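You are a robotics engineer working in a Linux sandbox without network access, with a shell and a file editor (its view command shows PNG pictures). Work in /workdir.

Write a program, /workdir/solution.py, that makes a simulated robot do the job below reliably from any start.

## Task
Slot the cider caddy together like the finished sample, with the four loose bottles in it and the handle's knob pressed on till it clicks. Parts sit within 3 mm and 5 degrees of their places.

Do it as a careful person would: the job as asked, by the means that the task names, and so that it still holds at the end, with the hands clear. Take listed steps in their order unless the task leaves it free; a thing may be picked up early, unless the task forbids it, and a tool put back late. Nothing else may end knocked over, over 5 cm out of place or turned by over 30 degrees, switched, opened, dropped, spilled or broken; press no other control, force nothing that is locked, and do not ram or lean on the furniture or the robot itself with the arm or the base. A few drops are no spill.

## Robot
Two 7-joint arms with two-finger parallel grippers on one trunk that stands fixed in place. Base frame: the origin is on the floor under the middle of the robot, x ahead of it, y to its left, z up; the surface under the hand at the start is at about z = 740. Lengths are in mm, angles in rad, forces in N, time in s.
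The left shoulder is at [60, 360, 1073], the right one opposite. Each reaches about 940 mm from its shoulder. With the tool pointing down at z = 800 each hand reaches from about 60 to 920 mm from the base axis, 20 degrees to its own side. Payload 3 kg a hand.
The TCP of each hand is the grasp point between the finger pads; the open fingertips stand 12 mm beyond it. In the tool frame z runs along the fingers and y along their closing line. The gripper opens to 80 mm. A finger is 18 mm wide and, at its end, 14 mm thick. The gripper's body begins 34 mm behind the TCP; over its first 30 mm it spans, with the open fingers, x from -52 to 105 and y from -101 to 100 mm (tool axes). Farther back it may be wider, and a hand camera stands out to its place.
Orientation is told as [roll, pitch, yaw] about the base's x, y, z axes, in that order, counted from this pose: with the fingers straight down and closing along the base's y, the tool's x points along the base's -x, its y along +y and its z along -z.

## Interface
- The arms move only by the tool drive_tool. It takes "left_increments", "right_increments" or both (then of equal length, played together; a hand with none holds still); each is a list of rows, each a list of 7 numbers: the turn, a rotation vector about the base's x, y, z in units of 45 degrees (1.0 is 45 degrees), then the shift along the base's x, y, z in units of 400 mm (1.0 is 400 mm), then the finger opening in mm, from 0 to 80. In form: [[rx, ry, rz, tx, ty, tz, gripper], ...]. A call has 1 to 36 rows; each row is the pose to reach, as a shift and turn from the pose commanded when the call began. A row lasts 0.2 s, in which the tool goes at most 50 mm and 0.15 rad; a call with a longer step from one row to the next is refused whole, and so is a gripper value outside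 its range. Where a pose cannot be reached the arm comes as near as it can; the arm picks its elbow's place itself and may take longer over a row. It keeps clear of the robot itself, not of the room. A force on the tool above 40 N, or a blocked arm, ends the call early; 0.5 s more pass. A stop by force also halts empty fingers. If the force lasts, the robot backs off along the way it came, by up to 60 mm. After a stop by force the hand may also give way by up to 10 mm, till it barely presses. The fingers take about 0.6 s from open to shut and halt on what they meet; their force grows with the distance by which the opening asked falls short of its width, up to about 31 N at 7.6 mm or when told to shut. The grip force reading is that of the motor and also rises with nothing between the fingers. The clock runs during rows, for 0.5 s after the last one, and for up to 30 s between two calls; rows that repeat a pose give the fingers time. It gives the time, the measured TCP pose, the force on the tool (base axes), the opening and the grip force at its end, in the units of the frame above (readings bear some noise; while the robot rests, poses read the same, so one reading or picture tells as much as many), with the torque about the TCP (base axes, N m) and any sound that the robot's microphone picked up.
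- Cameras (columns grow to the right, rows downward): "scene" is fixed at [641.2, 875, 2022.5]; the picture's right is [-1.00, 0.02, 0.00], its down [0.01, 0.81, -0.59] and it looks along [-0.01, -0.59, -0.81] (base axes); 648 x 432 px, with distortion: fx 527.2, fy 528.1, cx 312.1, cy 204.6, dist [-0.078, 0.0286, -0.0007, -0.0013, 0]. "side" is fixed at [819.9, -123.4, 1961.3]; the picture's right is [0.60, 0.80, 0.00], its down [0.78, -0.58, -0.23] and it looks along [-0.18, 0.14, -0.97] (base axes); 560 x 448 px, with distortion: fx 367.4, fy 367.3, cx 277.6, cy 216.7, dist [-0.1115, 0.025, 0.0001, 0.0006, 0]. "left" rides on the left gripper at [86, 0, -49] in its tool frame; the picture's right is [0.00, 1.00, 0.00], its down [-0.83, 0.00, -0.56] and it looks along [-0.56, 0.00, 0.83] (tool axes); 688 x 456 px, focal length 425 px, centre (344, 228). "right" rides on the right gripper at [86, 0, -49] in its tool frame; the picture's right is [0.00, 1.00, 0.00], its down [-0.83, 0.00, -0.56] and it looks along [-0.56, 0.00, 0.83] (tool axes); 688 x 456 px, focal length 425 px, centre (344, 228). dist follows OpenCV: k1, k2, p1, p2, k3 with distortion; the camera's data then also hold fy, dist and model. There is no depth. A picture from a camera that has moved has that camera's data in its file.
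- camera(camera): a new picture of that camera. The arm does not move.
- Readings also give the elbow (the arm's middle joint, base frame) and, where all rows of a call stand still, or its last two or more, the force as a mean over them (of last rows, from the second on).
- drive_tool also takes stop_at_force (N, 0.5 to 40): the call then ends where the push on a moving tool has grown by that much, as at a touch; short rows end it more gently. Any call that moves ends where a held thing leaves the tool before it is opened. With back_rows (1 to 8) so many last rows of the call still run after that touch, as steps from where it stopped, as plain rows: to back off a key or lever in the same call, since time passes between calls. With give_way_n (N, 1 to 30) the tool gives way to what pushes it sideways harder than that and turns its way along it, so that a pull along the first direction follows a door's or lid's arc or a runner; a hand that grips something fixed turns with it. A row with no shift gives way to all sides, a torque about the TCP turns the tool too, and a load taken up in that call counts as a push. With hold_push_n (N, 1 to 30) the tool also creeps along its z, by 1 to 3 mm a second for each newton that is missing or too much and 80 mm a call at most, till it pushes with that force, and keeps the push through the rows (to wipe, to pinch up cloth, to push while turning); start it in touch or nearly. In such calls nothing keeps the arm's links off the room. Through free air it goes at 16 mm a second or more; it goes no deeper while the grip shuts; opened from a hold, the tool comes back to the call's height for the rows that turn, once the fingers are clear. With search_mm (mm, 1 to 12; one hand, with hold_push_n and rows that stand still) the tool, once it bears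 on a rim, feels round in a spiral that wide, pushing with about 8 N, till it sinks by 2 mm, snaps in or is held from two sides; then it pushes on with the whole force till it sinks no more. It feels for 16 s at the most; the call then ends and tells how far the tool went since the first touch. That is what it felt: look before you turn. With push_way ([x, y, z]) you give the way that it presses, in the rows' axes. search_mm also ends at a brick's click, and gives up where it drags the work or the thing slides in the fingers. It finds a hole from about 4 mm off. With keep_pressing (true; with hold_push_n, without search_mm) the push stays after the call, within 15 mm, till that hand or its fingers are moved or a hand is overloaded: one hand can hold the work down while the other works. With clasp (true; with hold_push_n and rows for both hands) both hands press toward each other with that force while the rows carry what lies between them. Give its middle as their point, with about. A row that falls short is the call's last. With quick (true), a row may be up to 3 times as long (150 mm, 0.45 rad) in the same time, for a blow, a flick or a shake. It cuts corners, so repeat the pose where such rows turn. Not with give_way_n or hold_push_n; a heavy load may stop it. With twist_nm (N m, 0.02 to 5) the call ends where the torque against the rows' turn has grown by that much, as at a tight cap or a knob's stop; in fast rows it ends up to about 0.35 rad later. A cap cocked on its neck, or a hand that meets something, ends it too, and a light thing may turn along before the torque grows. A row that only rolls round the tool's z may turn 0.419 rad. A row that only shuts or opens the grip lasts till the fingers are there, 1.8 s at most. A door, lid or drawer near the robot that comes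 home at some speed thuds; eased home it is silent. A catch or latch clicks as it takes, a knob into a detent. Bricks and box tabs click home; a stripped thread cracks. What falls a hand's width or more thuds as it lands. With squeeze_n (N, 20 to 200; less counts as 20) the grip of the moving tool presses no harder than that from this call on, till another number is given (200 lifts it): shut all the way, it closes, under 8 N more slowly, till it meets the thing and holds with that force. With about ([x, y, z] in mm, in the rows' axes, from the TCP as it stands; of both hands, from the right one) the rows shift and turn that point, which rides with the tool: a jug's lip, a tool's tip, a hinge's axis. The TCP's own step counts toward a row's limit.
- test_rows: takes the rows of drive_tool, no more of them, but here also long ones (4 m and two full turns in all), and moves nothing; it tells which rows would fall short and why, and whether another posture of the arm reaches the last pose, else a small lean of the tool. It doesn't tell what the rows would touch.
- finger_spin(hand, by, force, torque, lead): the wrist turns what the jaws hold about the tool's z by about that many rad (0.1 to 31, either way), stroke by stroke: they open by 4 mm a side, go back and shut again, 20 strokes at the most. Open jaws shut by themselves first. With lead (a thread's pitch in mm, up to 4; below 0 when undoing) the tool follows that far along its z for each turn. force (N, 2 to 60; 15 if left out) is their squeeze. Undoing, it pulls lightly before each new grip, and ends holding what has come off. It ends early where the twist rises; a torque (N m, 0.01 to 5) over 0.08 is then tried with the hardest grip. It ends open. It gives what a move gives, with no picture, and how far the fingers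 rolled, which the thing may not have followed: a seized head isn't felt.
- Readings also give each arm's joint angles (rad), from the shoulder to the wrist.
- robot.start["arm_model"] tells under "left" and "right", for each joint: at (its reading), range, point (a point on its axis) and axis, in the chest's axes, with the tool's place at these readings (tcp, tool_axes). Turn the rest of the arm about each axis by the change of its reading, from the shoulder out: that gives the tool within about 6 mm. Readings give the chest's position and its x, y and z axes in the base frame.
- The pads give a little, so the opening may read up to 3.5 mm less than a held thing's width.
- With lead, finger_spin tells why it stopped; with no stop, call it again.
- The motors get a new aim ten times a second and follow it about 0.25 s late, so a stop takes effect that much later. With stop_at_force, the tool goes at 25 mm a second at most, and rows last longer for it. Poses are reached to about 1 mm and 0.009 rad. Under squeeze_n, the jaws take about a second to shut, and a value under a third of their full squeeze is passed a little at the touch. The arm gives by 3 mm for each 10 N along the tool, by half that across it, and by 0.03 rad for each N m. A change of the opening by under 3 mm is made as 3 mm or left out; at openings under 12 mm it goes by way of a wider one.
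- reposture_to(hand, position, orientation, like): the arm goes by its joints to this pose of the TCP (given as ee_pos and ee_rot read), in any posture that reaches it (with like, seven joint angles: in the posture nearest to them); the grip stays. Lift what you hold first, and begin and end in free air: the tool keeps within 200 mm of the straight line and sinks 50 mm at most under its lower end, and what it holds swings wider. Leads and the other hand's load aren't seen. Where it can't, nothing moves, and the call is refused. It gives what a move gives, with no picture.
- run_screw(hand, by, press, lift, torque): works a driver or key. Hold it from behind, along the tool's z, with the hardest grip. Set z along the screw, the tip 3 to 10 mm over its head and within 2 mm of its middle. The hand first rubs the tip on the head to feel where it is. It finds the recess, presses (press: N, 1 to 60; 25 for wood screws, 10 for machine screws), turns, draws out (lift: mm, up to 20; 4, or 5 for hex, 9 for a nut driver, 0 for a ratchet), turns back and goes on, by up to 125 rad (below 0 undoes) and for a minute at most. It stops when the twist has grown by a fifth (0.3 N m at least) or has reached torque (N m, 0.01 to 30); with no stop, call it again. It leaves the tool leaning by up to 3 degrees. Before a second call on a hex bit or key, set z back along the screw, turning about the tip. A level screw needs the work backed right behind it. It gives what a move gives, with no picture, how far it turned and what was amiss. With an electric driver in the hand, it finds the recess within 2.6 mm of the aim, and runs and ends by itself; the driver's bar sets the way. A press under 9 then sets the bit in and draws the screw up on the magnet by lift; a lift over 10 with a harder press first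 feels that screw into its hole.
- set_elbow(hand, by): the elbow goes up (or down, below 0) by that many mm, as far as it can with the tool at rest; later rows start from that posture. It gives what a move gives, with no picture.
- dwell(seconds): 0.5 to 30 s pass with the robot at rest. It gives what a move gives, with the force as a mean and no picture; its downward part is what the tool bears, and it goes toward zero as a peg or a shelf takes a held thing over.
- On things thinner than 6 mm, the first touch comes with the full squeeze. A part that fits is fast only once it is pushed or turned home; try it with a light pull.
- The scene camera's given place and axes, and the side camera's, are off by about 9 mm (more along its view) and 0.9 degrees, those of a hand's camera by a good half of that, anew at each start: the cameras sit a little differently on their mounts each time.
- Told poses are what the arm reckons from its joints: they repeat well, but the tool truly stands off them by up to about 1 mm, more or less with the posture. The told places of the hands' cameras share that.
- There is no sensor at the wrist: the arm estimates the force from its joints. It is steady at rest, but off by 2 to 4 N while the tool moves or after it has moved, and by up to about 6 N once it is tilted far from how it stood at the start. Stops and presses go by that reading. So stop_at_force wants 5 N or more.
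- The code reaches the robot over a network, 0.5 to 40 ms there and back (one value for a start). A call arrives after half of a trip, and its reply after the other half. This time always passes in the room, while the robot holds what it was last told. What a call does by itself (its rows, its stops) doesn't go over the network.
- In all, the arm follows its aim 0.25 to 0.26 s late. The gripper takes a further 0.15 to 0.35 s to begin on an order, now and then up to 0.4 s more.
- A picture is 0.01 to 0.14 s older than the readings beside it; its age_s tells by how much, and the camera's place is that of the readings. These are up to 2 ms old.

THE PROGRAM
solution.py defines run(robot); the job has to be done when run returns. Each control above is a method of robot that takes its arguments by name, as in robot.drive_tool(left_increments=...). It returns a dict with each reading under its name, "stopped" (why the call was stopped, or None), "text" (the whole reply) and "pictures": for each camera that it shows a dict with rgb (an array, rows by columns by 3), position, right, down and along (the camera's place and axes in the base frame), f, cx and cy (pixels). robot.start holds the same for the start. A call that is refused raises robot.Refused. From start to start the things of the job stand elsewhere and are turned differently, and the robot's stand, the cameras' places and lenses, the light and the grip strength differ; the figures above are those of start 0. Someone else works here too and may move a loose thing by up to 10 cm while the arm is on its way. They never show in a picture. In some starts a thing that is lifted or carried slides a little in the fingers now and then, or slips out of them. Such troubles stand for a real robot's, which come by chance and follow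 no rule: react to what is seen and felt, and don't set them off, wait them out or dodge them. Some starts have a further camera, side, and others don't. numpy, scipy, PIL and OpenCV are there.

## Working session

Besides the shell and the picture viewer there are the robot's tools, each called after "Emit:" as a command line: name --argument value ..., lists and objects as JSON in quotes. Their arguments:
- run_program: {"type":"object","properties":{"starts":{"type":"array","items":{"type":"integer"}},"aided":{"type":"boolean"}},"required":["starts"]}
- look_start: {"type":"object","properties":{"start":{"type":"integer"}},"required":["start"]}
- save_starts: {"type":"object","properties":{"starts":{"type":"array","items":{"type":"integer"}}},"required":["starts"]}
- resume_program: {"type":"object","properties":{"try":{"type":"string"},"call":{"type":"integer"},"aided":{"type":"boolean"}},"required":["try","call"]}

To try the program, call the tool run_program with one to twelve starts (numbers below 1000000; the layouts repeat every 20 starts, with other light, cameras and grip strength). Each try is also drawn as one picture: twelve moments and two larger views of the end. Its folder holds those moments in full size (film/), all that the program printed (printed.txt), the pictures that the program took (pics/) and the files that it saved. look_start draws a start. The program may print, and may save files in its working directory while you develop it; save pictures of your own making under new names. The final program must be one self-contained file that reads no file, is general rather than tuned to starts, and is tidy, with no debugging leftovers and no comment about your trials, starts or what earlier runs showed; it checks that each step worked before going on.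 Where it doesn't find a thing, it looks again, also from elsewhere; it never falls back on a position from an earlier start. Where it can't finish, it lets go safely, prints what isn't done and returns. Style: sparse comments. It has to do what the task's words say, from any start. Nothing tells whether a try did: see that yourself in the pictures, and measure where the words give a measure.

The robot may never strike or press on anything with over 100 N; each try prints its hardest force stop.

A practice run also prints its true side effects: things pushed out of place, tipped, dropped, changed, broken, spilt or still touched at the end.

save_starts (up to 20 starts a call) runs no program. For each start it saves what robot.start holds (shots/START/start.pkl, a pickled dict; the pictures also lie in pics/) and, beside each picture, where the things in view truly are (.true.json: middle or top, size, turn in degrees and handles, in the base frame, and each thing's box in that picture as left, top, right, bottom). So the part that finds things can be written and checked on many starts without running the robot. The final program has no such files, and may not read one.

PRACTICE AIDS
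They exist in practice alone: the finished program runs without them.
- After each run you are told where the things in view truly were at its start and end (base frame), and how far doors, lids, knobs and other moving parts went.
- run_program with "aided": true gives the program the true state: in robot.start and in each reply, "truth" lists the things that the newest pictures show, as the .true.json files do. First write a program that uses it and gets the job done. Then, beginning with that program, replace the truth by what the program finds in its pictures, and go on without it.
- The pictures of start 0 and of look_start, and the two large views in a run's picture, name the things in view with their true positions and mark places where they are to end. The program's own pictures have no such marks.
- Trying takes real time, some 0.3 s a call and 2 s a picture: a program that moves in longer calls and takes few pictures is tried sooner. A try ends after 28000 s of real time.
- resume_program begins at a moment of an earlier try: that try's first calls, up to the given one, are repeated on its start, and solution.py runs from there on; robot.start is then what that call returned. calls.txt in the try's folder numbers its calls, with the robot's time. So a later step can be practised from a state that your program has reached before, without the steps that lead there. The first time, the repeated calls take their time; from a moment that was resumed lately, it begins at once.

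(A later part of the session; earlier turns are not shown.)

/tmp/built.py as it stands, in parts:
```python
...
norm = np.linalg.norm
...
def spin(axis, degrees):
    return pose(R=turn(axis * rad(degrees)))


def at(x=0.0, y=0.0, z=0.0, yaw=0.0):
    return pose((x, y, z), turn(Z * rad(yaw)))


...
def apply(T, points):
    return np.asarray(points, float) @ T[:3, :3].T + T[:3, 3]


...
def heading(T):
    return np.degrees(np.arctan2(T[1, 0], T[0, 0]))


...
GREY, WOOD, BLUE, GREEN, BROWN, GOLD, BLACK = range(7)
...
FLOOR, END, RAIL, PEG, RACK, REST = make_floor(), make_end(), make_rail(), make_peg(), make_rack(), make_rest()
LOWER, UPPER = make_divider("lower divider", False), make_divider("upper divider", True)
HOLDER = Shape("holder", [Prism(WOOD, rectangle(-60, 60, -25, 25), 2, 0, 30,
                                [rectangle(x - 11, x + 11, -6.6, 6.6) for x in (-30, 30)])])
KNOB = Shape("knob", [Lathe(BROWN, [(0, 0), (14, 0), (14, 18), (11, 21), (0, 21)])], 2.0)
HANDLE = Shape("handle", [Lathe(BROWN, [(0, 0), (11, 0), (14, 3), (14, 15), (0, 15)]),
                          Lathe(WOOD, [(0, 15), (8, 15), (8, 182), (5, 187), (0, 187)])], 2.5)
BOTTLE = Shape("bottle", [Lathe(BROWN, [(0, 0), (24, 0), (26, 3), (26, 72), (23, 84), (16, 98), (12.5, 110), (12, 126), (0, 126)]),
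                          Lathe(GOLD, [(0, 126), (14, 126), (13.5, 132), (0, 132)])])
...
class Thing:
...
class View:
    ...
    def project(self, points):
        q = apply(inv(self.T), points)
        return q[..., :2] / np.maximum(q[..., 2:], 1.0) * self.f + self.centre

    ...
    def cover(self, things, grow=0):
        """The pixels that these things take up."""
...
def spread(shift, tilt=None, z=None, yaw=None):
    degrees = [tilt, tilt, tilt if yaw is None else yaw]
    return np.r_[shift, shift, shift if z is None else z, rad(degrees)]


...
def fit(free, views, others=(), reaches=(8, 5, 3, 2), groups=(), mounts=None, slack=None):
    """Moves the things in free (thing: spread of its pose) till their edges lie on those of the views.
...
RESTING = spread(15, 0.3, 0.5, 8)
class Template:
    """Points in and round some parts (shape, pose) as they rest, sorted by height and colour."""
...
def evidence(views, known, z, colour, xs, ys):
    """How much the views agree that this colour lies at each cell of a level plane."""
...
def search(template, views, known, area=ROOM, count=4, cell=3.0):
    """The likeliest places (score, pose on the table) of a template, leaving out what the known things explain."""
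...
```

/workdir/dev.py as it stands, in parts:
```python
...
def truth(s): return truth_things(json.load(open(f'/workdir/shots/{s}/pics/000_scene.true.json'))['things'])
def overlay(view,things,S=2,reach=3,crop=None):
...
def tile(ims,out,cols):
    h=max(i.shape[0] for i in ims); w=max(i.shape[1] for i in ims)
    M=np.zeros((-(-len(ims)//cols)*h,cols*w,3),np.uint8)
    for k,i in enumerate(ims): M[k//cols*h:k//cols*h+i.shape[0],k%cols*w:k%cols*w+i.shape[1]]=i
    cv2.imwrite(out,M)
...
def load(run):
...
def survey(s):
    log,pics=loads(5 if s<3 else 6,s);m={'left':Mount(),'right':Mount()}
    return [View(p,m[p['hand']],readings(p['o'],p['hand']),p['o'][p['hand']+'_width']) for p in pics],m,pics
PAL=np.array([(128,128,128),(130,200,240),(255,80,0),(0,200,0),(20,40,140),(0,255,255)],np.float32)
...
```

```bash
cd /workdir && cat > t.py <<'EOF'
from dev import *
TF=Template([(FLOOR,at())],lowest=20)
KIT=[(FLOOR,at())]+[(END,at(s*71.3,0,0,90)) for s in (1,-1)]+[(RAIL,at(0,s*69.3,50)) for s in (1,-1)]+[(PEG,at(s*88,0,2,90)) for s in (1,-1)]
KIT+=[(LOWER,at(z=28)),(UPPER,at(z=28,yaw=90))]+[(BOTTLE,at(a*34.6,b*34.6,28)) for a in (1,-1) for b in (1,-1)]
KIT+=[(HANDLE,at(92.3,0,180)@spin(Y,-90)),(KNOB,at(-77.3,0,180)@spin(Y,-90))]
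t0=time.time()
TS=Template(KIT[1:5]);TE=Template([(END,at(z=8))],lowest=32);TR=Template([(RAIL,at(z=8))],lowest=32);TK=Template([(RACK,at())],lowest=14)
TD=Template([(LOWER,at(z=8))],lowest=32);TH=Template([(HOLDER,at())],lowest=12)
TA=Template([(HANDLE,at(93.5,0,24)@spin(Y,-90))],360);TB=Template([(BOTTLE,at())],0,lowest=80);TP=Template([(PEG,at())],lowest=20);TN=Template([(KNOB,at())],0,lowest=6)
print(time.time()-t0)
res={}
for s in range(12):
    vs,m,pics=survey(s);tr=truth(s)
    M={k:spread(6,.6,9) for k in m.values()}
    f=Thing(FLOOR,search(TF,vs,[],cell=4)[0][1]);q=fit({f:RESTING},vs,reaches=(16,10,6,4,2),mounts=M,slack=spread(.4,.04))
    known=[f];t0=time.time()
    c=search(TS,vs,known,cell=4,count=2)
    sam=[Thing(sh,c[0][1]@T) for sh,T in KIT]
    q=fit({t:spread(.01,.01) for t in sam[:7]},vs,sam,groups=[(sam,RESTING)],reaches=(8,4,2))
    print(s,'sample',[round(float(a),2) for a,b in c],sam[0].p,round(heading(sam[0].T)),'%.2f'%np.mean([v[0] for v in q.values()]),end=' | ')
    known+=sam
    for T_,n in ((TE,2),(TR,2),(TD,2),(TK,2),(TH,1),(TA,1),(TB,4),(TP,2),(TN,1)):
        c=search(T_,vs,known,count=n+1);sh,T=T_.parts[0]
        new=[Thing(sh,b@T) for a,b in c[:n]]
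        q=fit({t:RESTING if sh is not HANDLE else spread(8,4) for t in new},vs,known)
        known+=new
        if sh is HANDLE: known.append(Thing(REST,c[0][1]))
        print(sh.name,*['%.2f'%a for a,b in c],'q',*['%.2f'%q[t][0] for t in new],end=' | ')
    err=[(min(norm(k.middle-t.middle) for k in known if k.name[-5:]==t.name[-5:]),t.name) for t in tr]
    print('%.1fs'%(time.time()-t0),[(round(float(e),1),n) for e,n in err if e>2])
    res[s]=([(k.name,k.T) for k in known],{h:k.T for h,k in m.items()},[v.slack for v in vs])
pickle.dump(res,open('res.pkl','wb'))
EOF
python t.py
```

```text
0.029842376708984375
0 sample [0.35, 0.22] [975.47  25.58 740.97] 61 0.23 | end 0.87 0.80 0.35 q 0.83 0.82 | rail 0.94 0.93 0.48 q 0.79 0.86 | lower divider 0.83 0.79 0.69 q 0.72 0.65 | rack 0.81 0.80 0.54 q 0.79 0.49 | holder 1.11 0.85 q 0.94 | handle 1.01 0.71 q 0.81 | bottle 0.84 0.79 0.72 0.58 0.40 q 0.74 0.57 0.62 0.41 | peg 1.08 1.04 0.44 q 0.99 0.99 | knob 1.22 0.51 q 0.98 | 8.3s [(11.3, 'rack')]
1 sample [0.43, 0.28] [919.42 136.58 740.28] 57 0.24 | end 0.79 0.71 0.41 q 0.68 0.71 | rail 0.89 0.81 0.60 q 0.74 0.74 | lower divider 0.86 0.83 0.71 q 0.80 0.63 | rack 0.83 0.65 0.61 q 0.60 0.29 | holder 1.10 0.84 q 0.90 | handle 0.90 0.73 q 0.80 | bottle 0.81 0.80 0.77 0.69 0.44 q 0.81 0.60 0.57 0.47 | peg 1.14 1.11 0.72 q 0.90 0.96 | knob 1.21 0.77 q 1.00 | 8.7s [(533.0, 'rack')]
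2 sample [0.37, 0.25] [ 932.38 -110.76  739.42] 73 0.27 | end 0.81 0.70 0.36 q 0.79 0.73 | rail 0.89 0.87 0.54 q 0.74 0.79 | lower divider 0.88 0.84 0.69 q 0.64 0.77 | rack 0.88 0.76 0.66 q 0.73 0.74 | holder 1.13 0.83 q 0.93 | handle 0.97 0.68 q 0.91 | bottle 0.73 0.67 0.60 0.53 0.30 q 0.64 0.57 0.49 0.58 | peg 1.10 1.08 0.50 q 0.97 0.97 | knob 1.09 0.40 q 1.00 | 8.4s [(3.0, 'rest')]
3 sample [0.4, 0.29] [912.7  -40.6  739.58] 69 0.33 | end 0.91 0.77 0.39 q 0.76 0.72 | rail 0.92 0.87 0.50 q 0.77 0.78 | lower divider 0.90 0.89 0.64 q 0.74 0.68 | rack 0.90 0.88 0.69 q 0.72 0.70 | holder 1.13 0.82 q 0.96 | handle 0.98 0.78 q 0.73 | bottle 0.78 0.68 0.53 0.50 0.45 q 0.53 0.57 0.45 0.48 | peg 1.13 1.07 0.59 q 0.99 0.97 | knob 1.13 0.49 q 1.00 | 8.7s [(4.1, 'rest')]
4 sample [0.45, 0.32] [855.53  31.77 739.63] 89 0.28 | end 0.88 0.80 0.46 q 0.81 0.81 | rail 0.93 0.92 0.57 q 0.82 0.78 | lower divider 0.86 0.80 0.70 q 0.71 0.69 | rack 0.85 0.84 0.63 q 0.71 0.61 | holder 1.10 0.81 q 0.94 | handle 1.01 0.77 q 0.94 | bottle 0.83 0.79 0.64 0.55 0.40 q 0.79 0.69 0.57 0.55 | peg 1.12 1.03 0.59 q 0.96 0.96 | knob 1.16 0.51 q 1.00 | 9.2s [(2.1, 'upper divider'), (5.5, 'rack'), (2.8, 'bottle')]
5 sample [0.46, 0.28] [888.31 -49.84 738.58] 46 0.24 | end 0.81 0.76 0.48 q 0.75 0.77 | rail 0.91 0.89 0.52 q 0.82 0.72 | lower divider 0.85 0.82 0.70 q 0.71 0.67 | rack 0.83 0.81 0.60 q 0.73 0.81 | holder 1.13 0.80 q 0.95 | handle 1.01 0.66 q 0.83 | bottle 0.72 0.64 0.59 0.48 0.34 q 0.52 0.56 0.49 0.61 | peg 1.08 1.01 0.66 q 0.97 0.94 | knob 1.07 0.52 q 0.89 | 9.2s []
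6 sample [0.43, 0.28] [906.67  25.32 739.85] 74 0.20 | end 0.78 0.71 0.46 q 0.77 0.62 | rail 0.92 0.85 0.61 q 0.76 0.72 | lower divider 0.82 0.78 0.67 q 0.75 0.59 | rack 0.84 0.78 0.65 q 0.65 0.77 | holder 1.09 0.79 q 0.92 | handle 0.99 0.69 q 0.83 | bottle 0.77 0.75 0.66 0.51 0.38 q 0.82 0.57 0.48 0.61 | peg 1.12 1.10 0.47 q 0.94 0.89 | knob 1.18 0.48 q 0.95 | 9.0s [(2.2, 'rest')]
7 sample [0.43, 0.32] [826.73 -77.39 738.79] 79 0.28 | end 0.82 0.76 0.44 q 0.80 0.75 | rail 0.93 0.88 0.50 q 0.78 0.73 | lower divider 0.84 0.80 0.70 q 0.64 0.73 | rack 0.87 0.81 0.61 q 0.65 0.84 | holder 1.11 0.77 q 0.94 | handle 1.00 0.80 q 0.90 | bottle 0.83 0.67 0.56 0.51 0.26 q 0.69 0.51 0.53 0.43 | peg 1.05 1.00 0.46 q 0.99 0.95 | knob 1.24 0.51 q 1.00 | 9.3s [(2.2, 'rack'), (2.0, 'peg')]
8 sample [0.36, 0.2] [1002.43    3.79  740.04] 59 0.34 | end 0.88 0.72 0.39 q 0.82 0.76 | rail 0.94 0.85 0.60 q 0.78 0.76 | lower divider 0.88 0.80 0.63 q 0.74 0.66 | rack 0.85 0.72 0.63 q 0.78 0.52 | holder 1.09 0.84 q 0.93 | handle 1.00 0.71 q 0.88 | bottle 0.81 0.81 0.74 0.66 0.40 q 0.70 0.58 0.62 0.54 | peg 1.06 0.98 0.50 q 0.98 0.95 | knob 1.22 0.55 q 1.00 | 8.9s [(13.0, 'rack'), (3.0, 'rest')]
9 sample [0.46, 0.31] [891.92  92.9  740.03] 66 0.60 | end 0.78 0.76 0.40 q 0.71 0.63 | rail 0.87 0.86 0.60 q 0.75 0.73 | lower divider 0.86 0.76 0.74 q 0.67 0.64 | rack 0.83 0.82 0.58 q 0.64 0.66 | holder 1.11 0.80 q 0.89 | handle 0.91 0.78 q 0.79 | bottle 0.77 0.74 0.59 0.53 0.37 q 0.79 0.51 0.47 0.50 | peg 1.10 1.04 0.60 q 0.40 0.89 | knob 1.20 0.43 q 0.92 | 9.3s []
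10 sample [0.38, 0.28] [923.7  -71.37 740.08] 68 0.25 | end 0.83 0.79 0.40 q 0.77 0.74 | rail 0.91 0.89 0.48 q 0.80 0.76 | lower divider 0.85 0.79 0.72 q 0.65 0.73 | rack 0.83 0.81 0.61 q 0.84 0.66 | holder 1.13 0.85 q 0.97 | handle 0.96 0.68 q 0.87 | bottle 0.75 0.74 0.56 0.51 0.25 q 0.61 0.65 0.53 0.48 | peg 1.11 1.10 0.52 q 0.97 0.98 | knob 1.07 0.63 q 1.00 | 9.2s [(3.5, 'rack')]
11 sample [0.42, 0.26] [861.33  66.69 740.06] 80 0.44 | end 0.81 0.62 0.37 q 0.72 0.63 | rail 0.87 0.84 0.46 q 0.77 0.70 | lower divider 0.88 0.78 0.68 q 0.74 0.65 | rack 0.83 0.78 0.67 q 0.69 0.60 | holder 1.08 0.80 q 0.93 | handle 1.05 0.71 q 0.95 | bottle 0.79 0.65 0.64 0.62 0.50 q 0.57 0.41 0.55 0.42 | peg 1.12 1.08 0.61 q 0.98 0.95 | knob 1.02 0.63 q 0.95 | 9.4s [(6.6, 'bottle'), (2.8, 'rest')]
```

```bash
cd /workdir && cat >> dev.py <<'EOF'
SH={s.name:s for s in (FLOOR,END,RAIL,PEG,RACK,REST,LOWER,UPPER,HOLDER,KNOB,HANDLE,BOTTLE)}
def solved(s):
    vs,m,pics=survey(s);th,ms,sl=pickle.load(open('/workdir/res.pkl','rb'))[s]
    for h in m: m[h].T=ms[h]
    for v,a in zip(vs,sl): v.slack=a
    return vs,m,[Thing(SH[n],T) for n,T in th]
def around(im,view,p,r,S):
    c=(view.project(p)*S).astype(int);im=cv2.copyMakeBorder(im,r,r,r,r,0);c=np.clip(c,0,np.array(im.shape[1::-1])-2*r)
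    return im[c[1]:c[1]+2*r,c[0]:c[0]+2*r]
EOF
cat > t.py <<'EOF'
from dev import *
ims=[]
for s,k in ((1,3),(1,10),(9,3),(9,10),(4,3),(4,10)):
    vs,m,th=solved(s);v=vs[k]
    ims.append(around(overlay(v,th[1:16],S=2.4),v,th[1].p+[0,0,90],300,2.4))
tile(ims,'v/m.png',3)
EOF
python t.py
```

```text
(no output)
```

View /workdir/v/m.png

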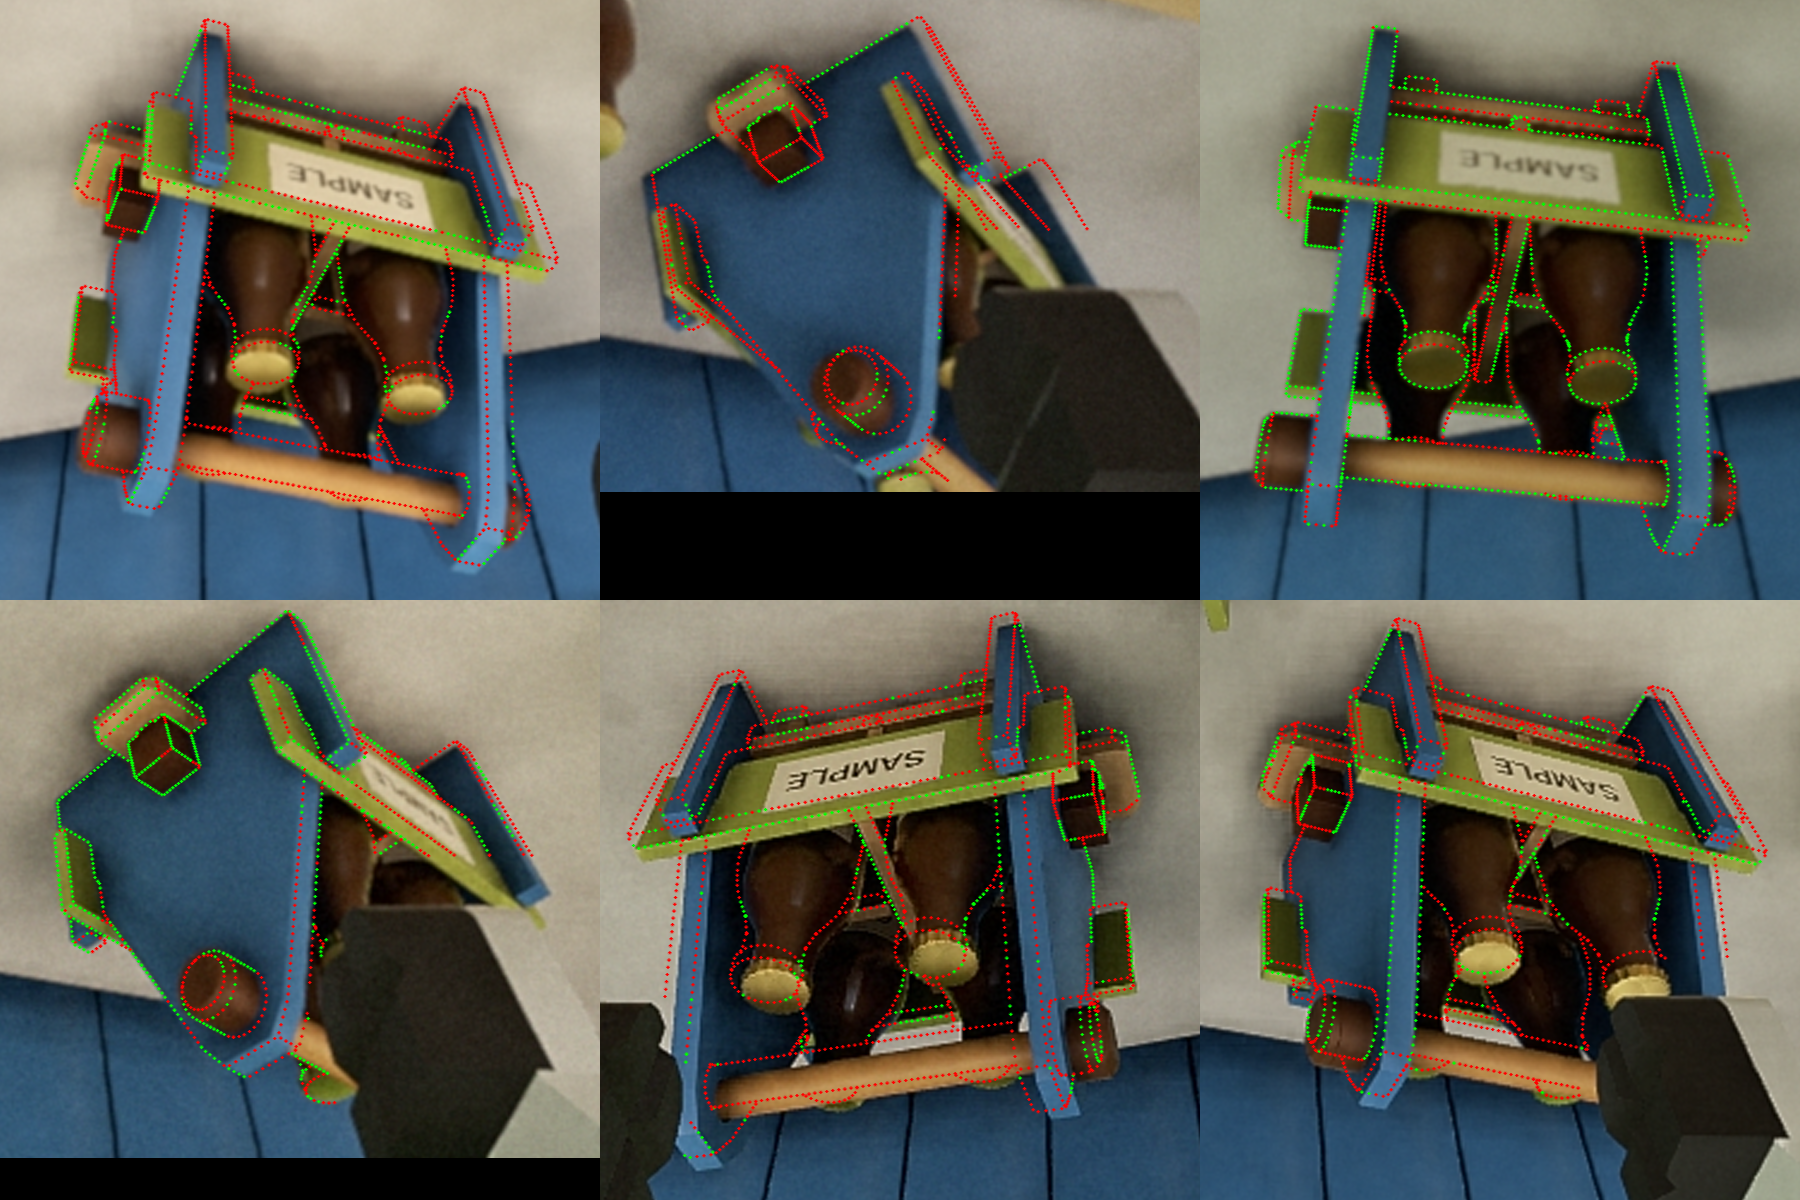

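```bash
cd /workdir && cat > t.py <<'EOF'
from dev import *
ims=[]
for s in range(12):
    vs,m,th=solved(s)
    xs,ys=np.arange(250,1250,4.),np.arange(-850,850,4.)
    free=[{None:(~v.cover(th+v.fingers,2)).astype(np.float32)} for v in vs]
    e=-evidence(vs,free,740,BLACK-1,xs,ys)
    im=cv2.cvtColor(np.clip(e*200+55,0,255).astype(np.uint8),cv2.COLOR_GRAY2BGR)
    for t in th:
        for p in np.split(apply(t.T,t.shape.corners)[:,:2],t.shape.cuts): cv2.fillPoly(im,[((p-[250,-850])/4).astype(np.int32)],tuple(int(c) for c in PAL[t.shape.solids[0].colour]))
    print(s,xs[np.argmax(np.median(e[150:275],0)>.4)],end='; ')
    ims.append(cv2.resize(np.ascontiguousarray(im.transpose(1,0,2)[::-1,::-1]),None,fx=1.1,fy=1.1))
tile(ims,'v/m.png',4)
EOF
python t.py
```

```text
0 442.0; 1 390.0; 2 442.0; 3 390.0; 4 394.0; 5 394.0; 6 390.0; 7 390.0; 8 490.0; 9 390.0; 10 390.0; 11 394.0; 
```

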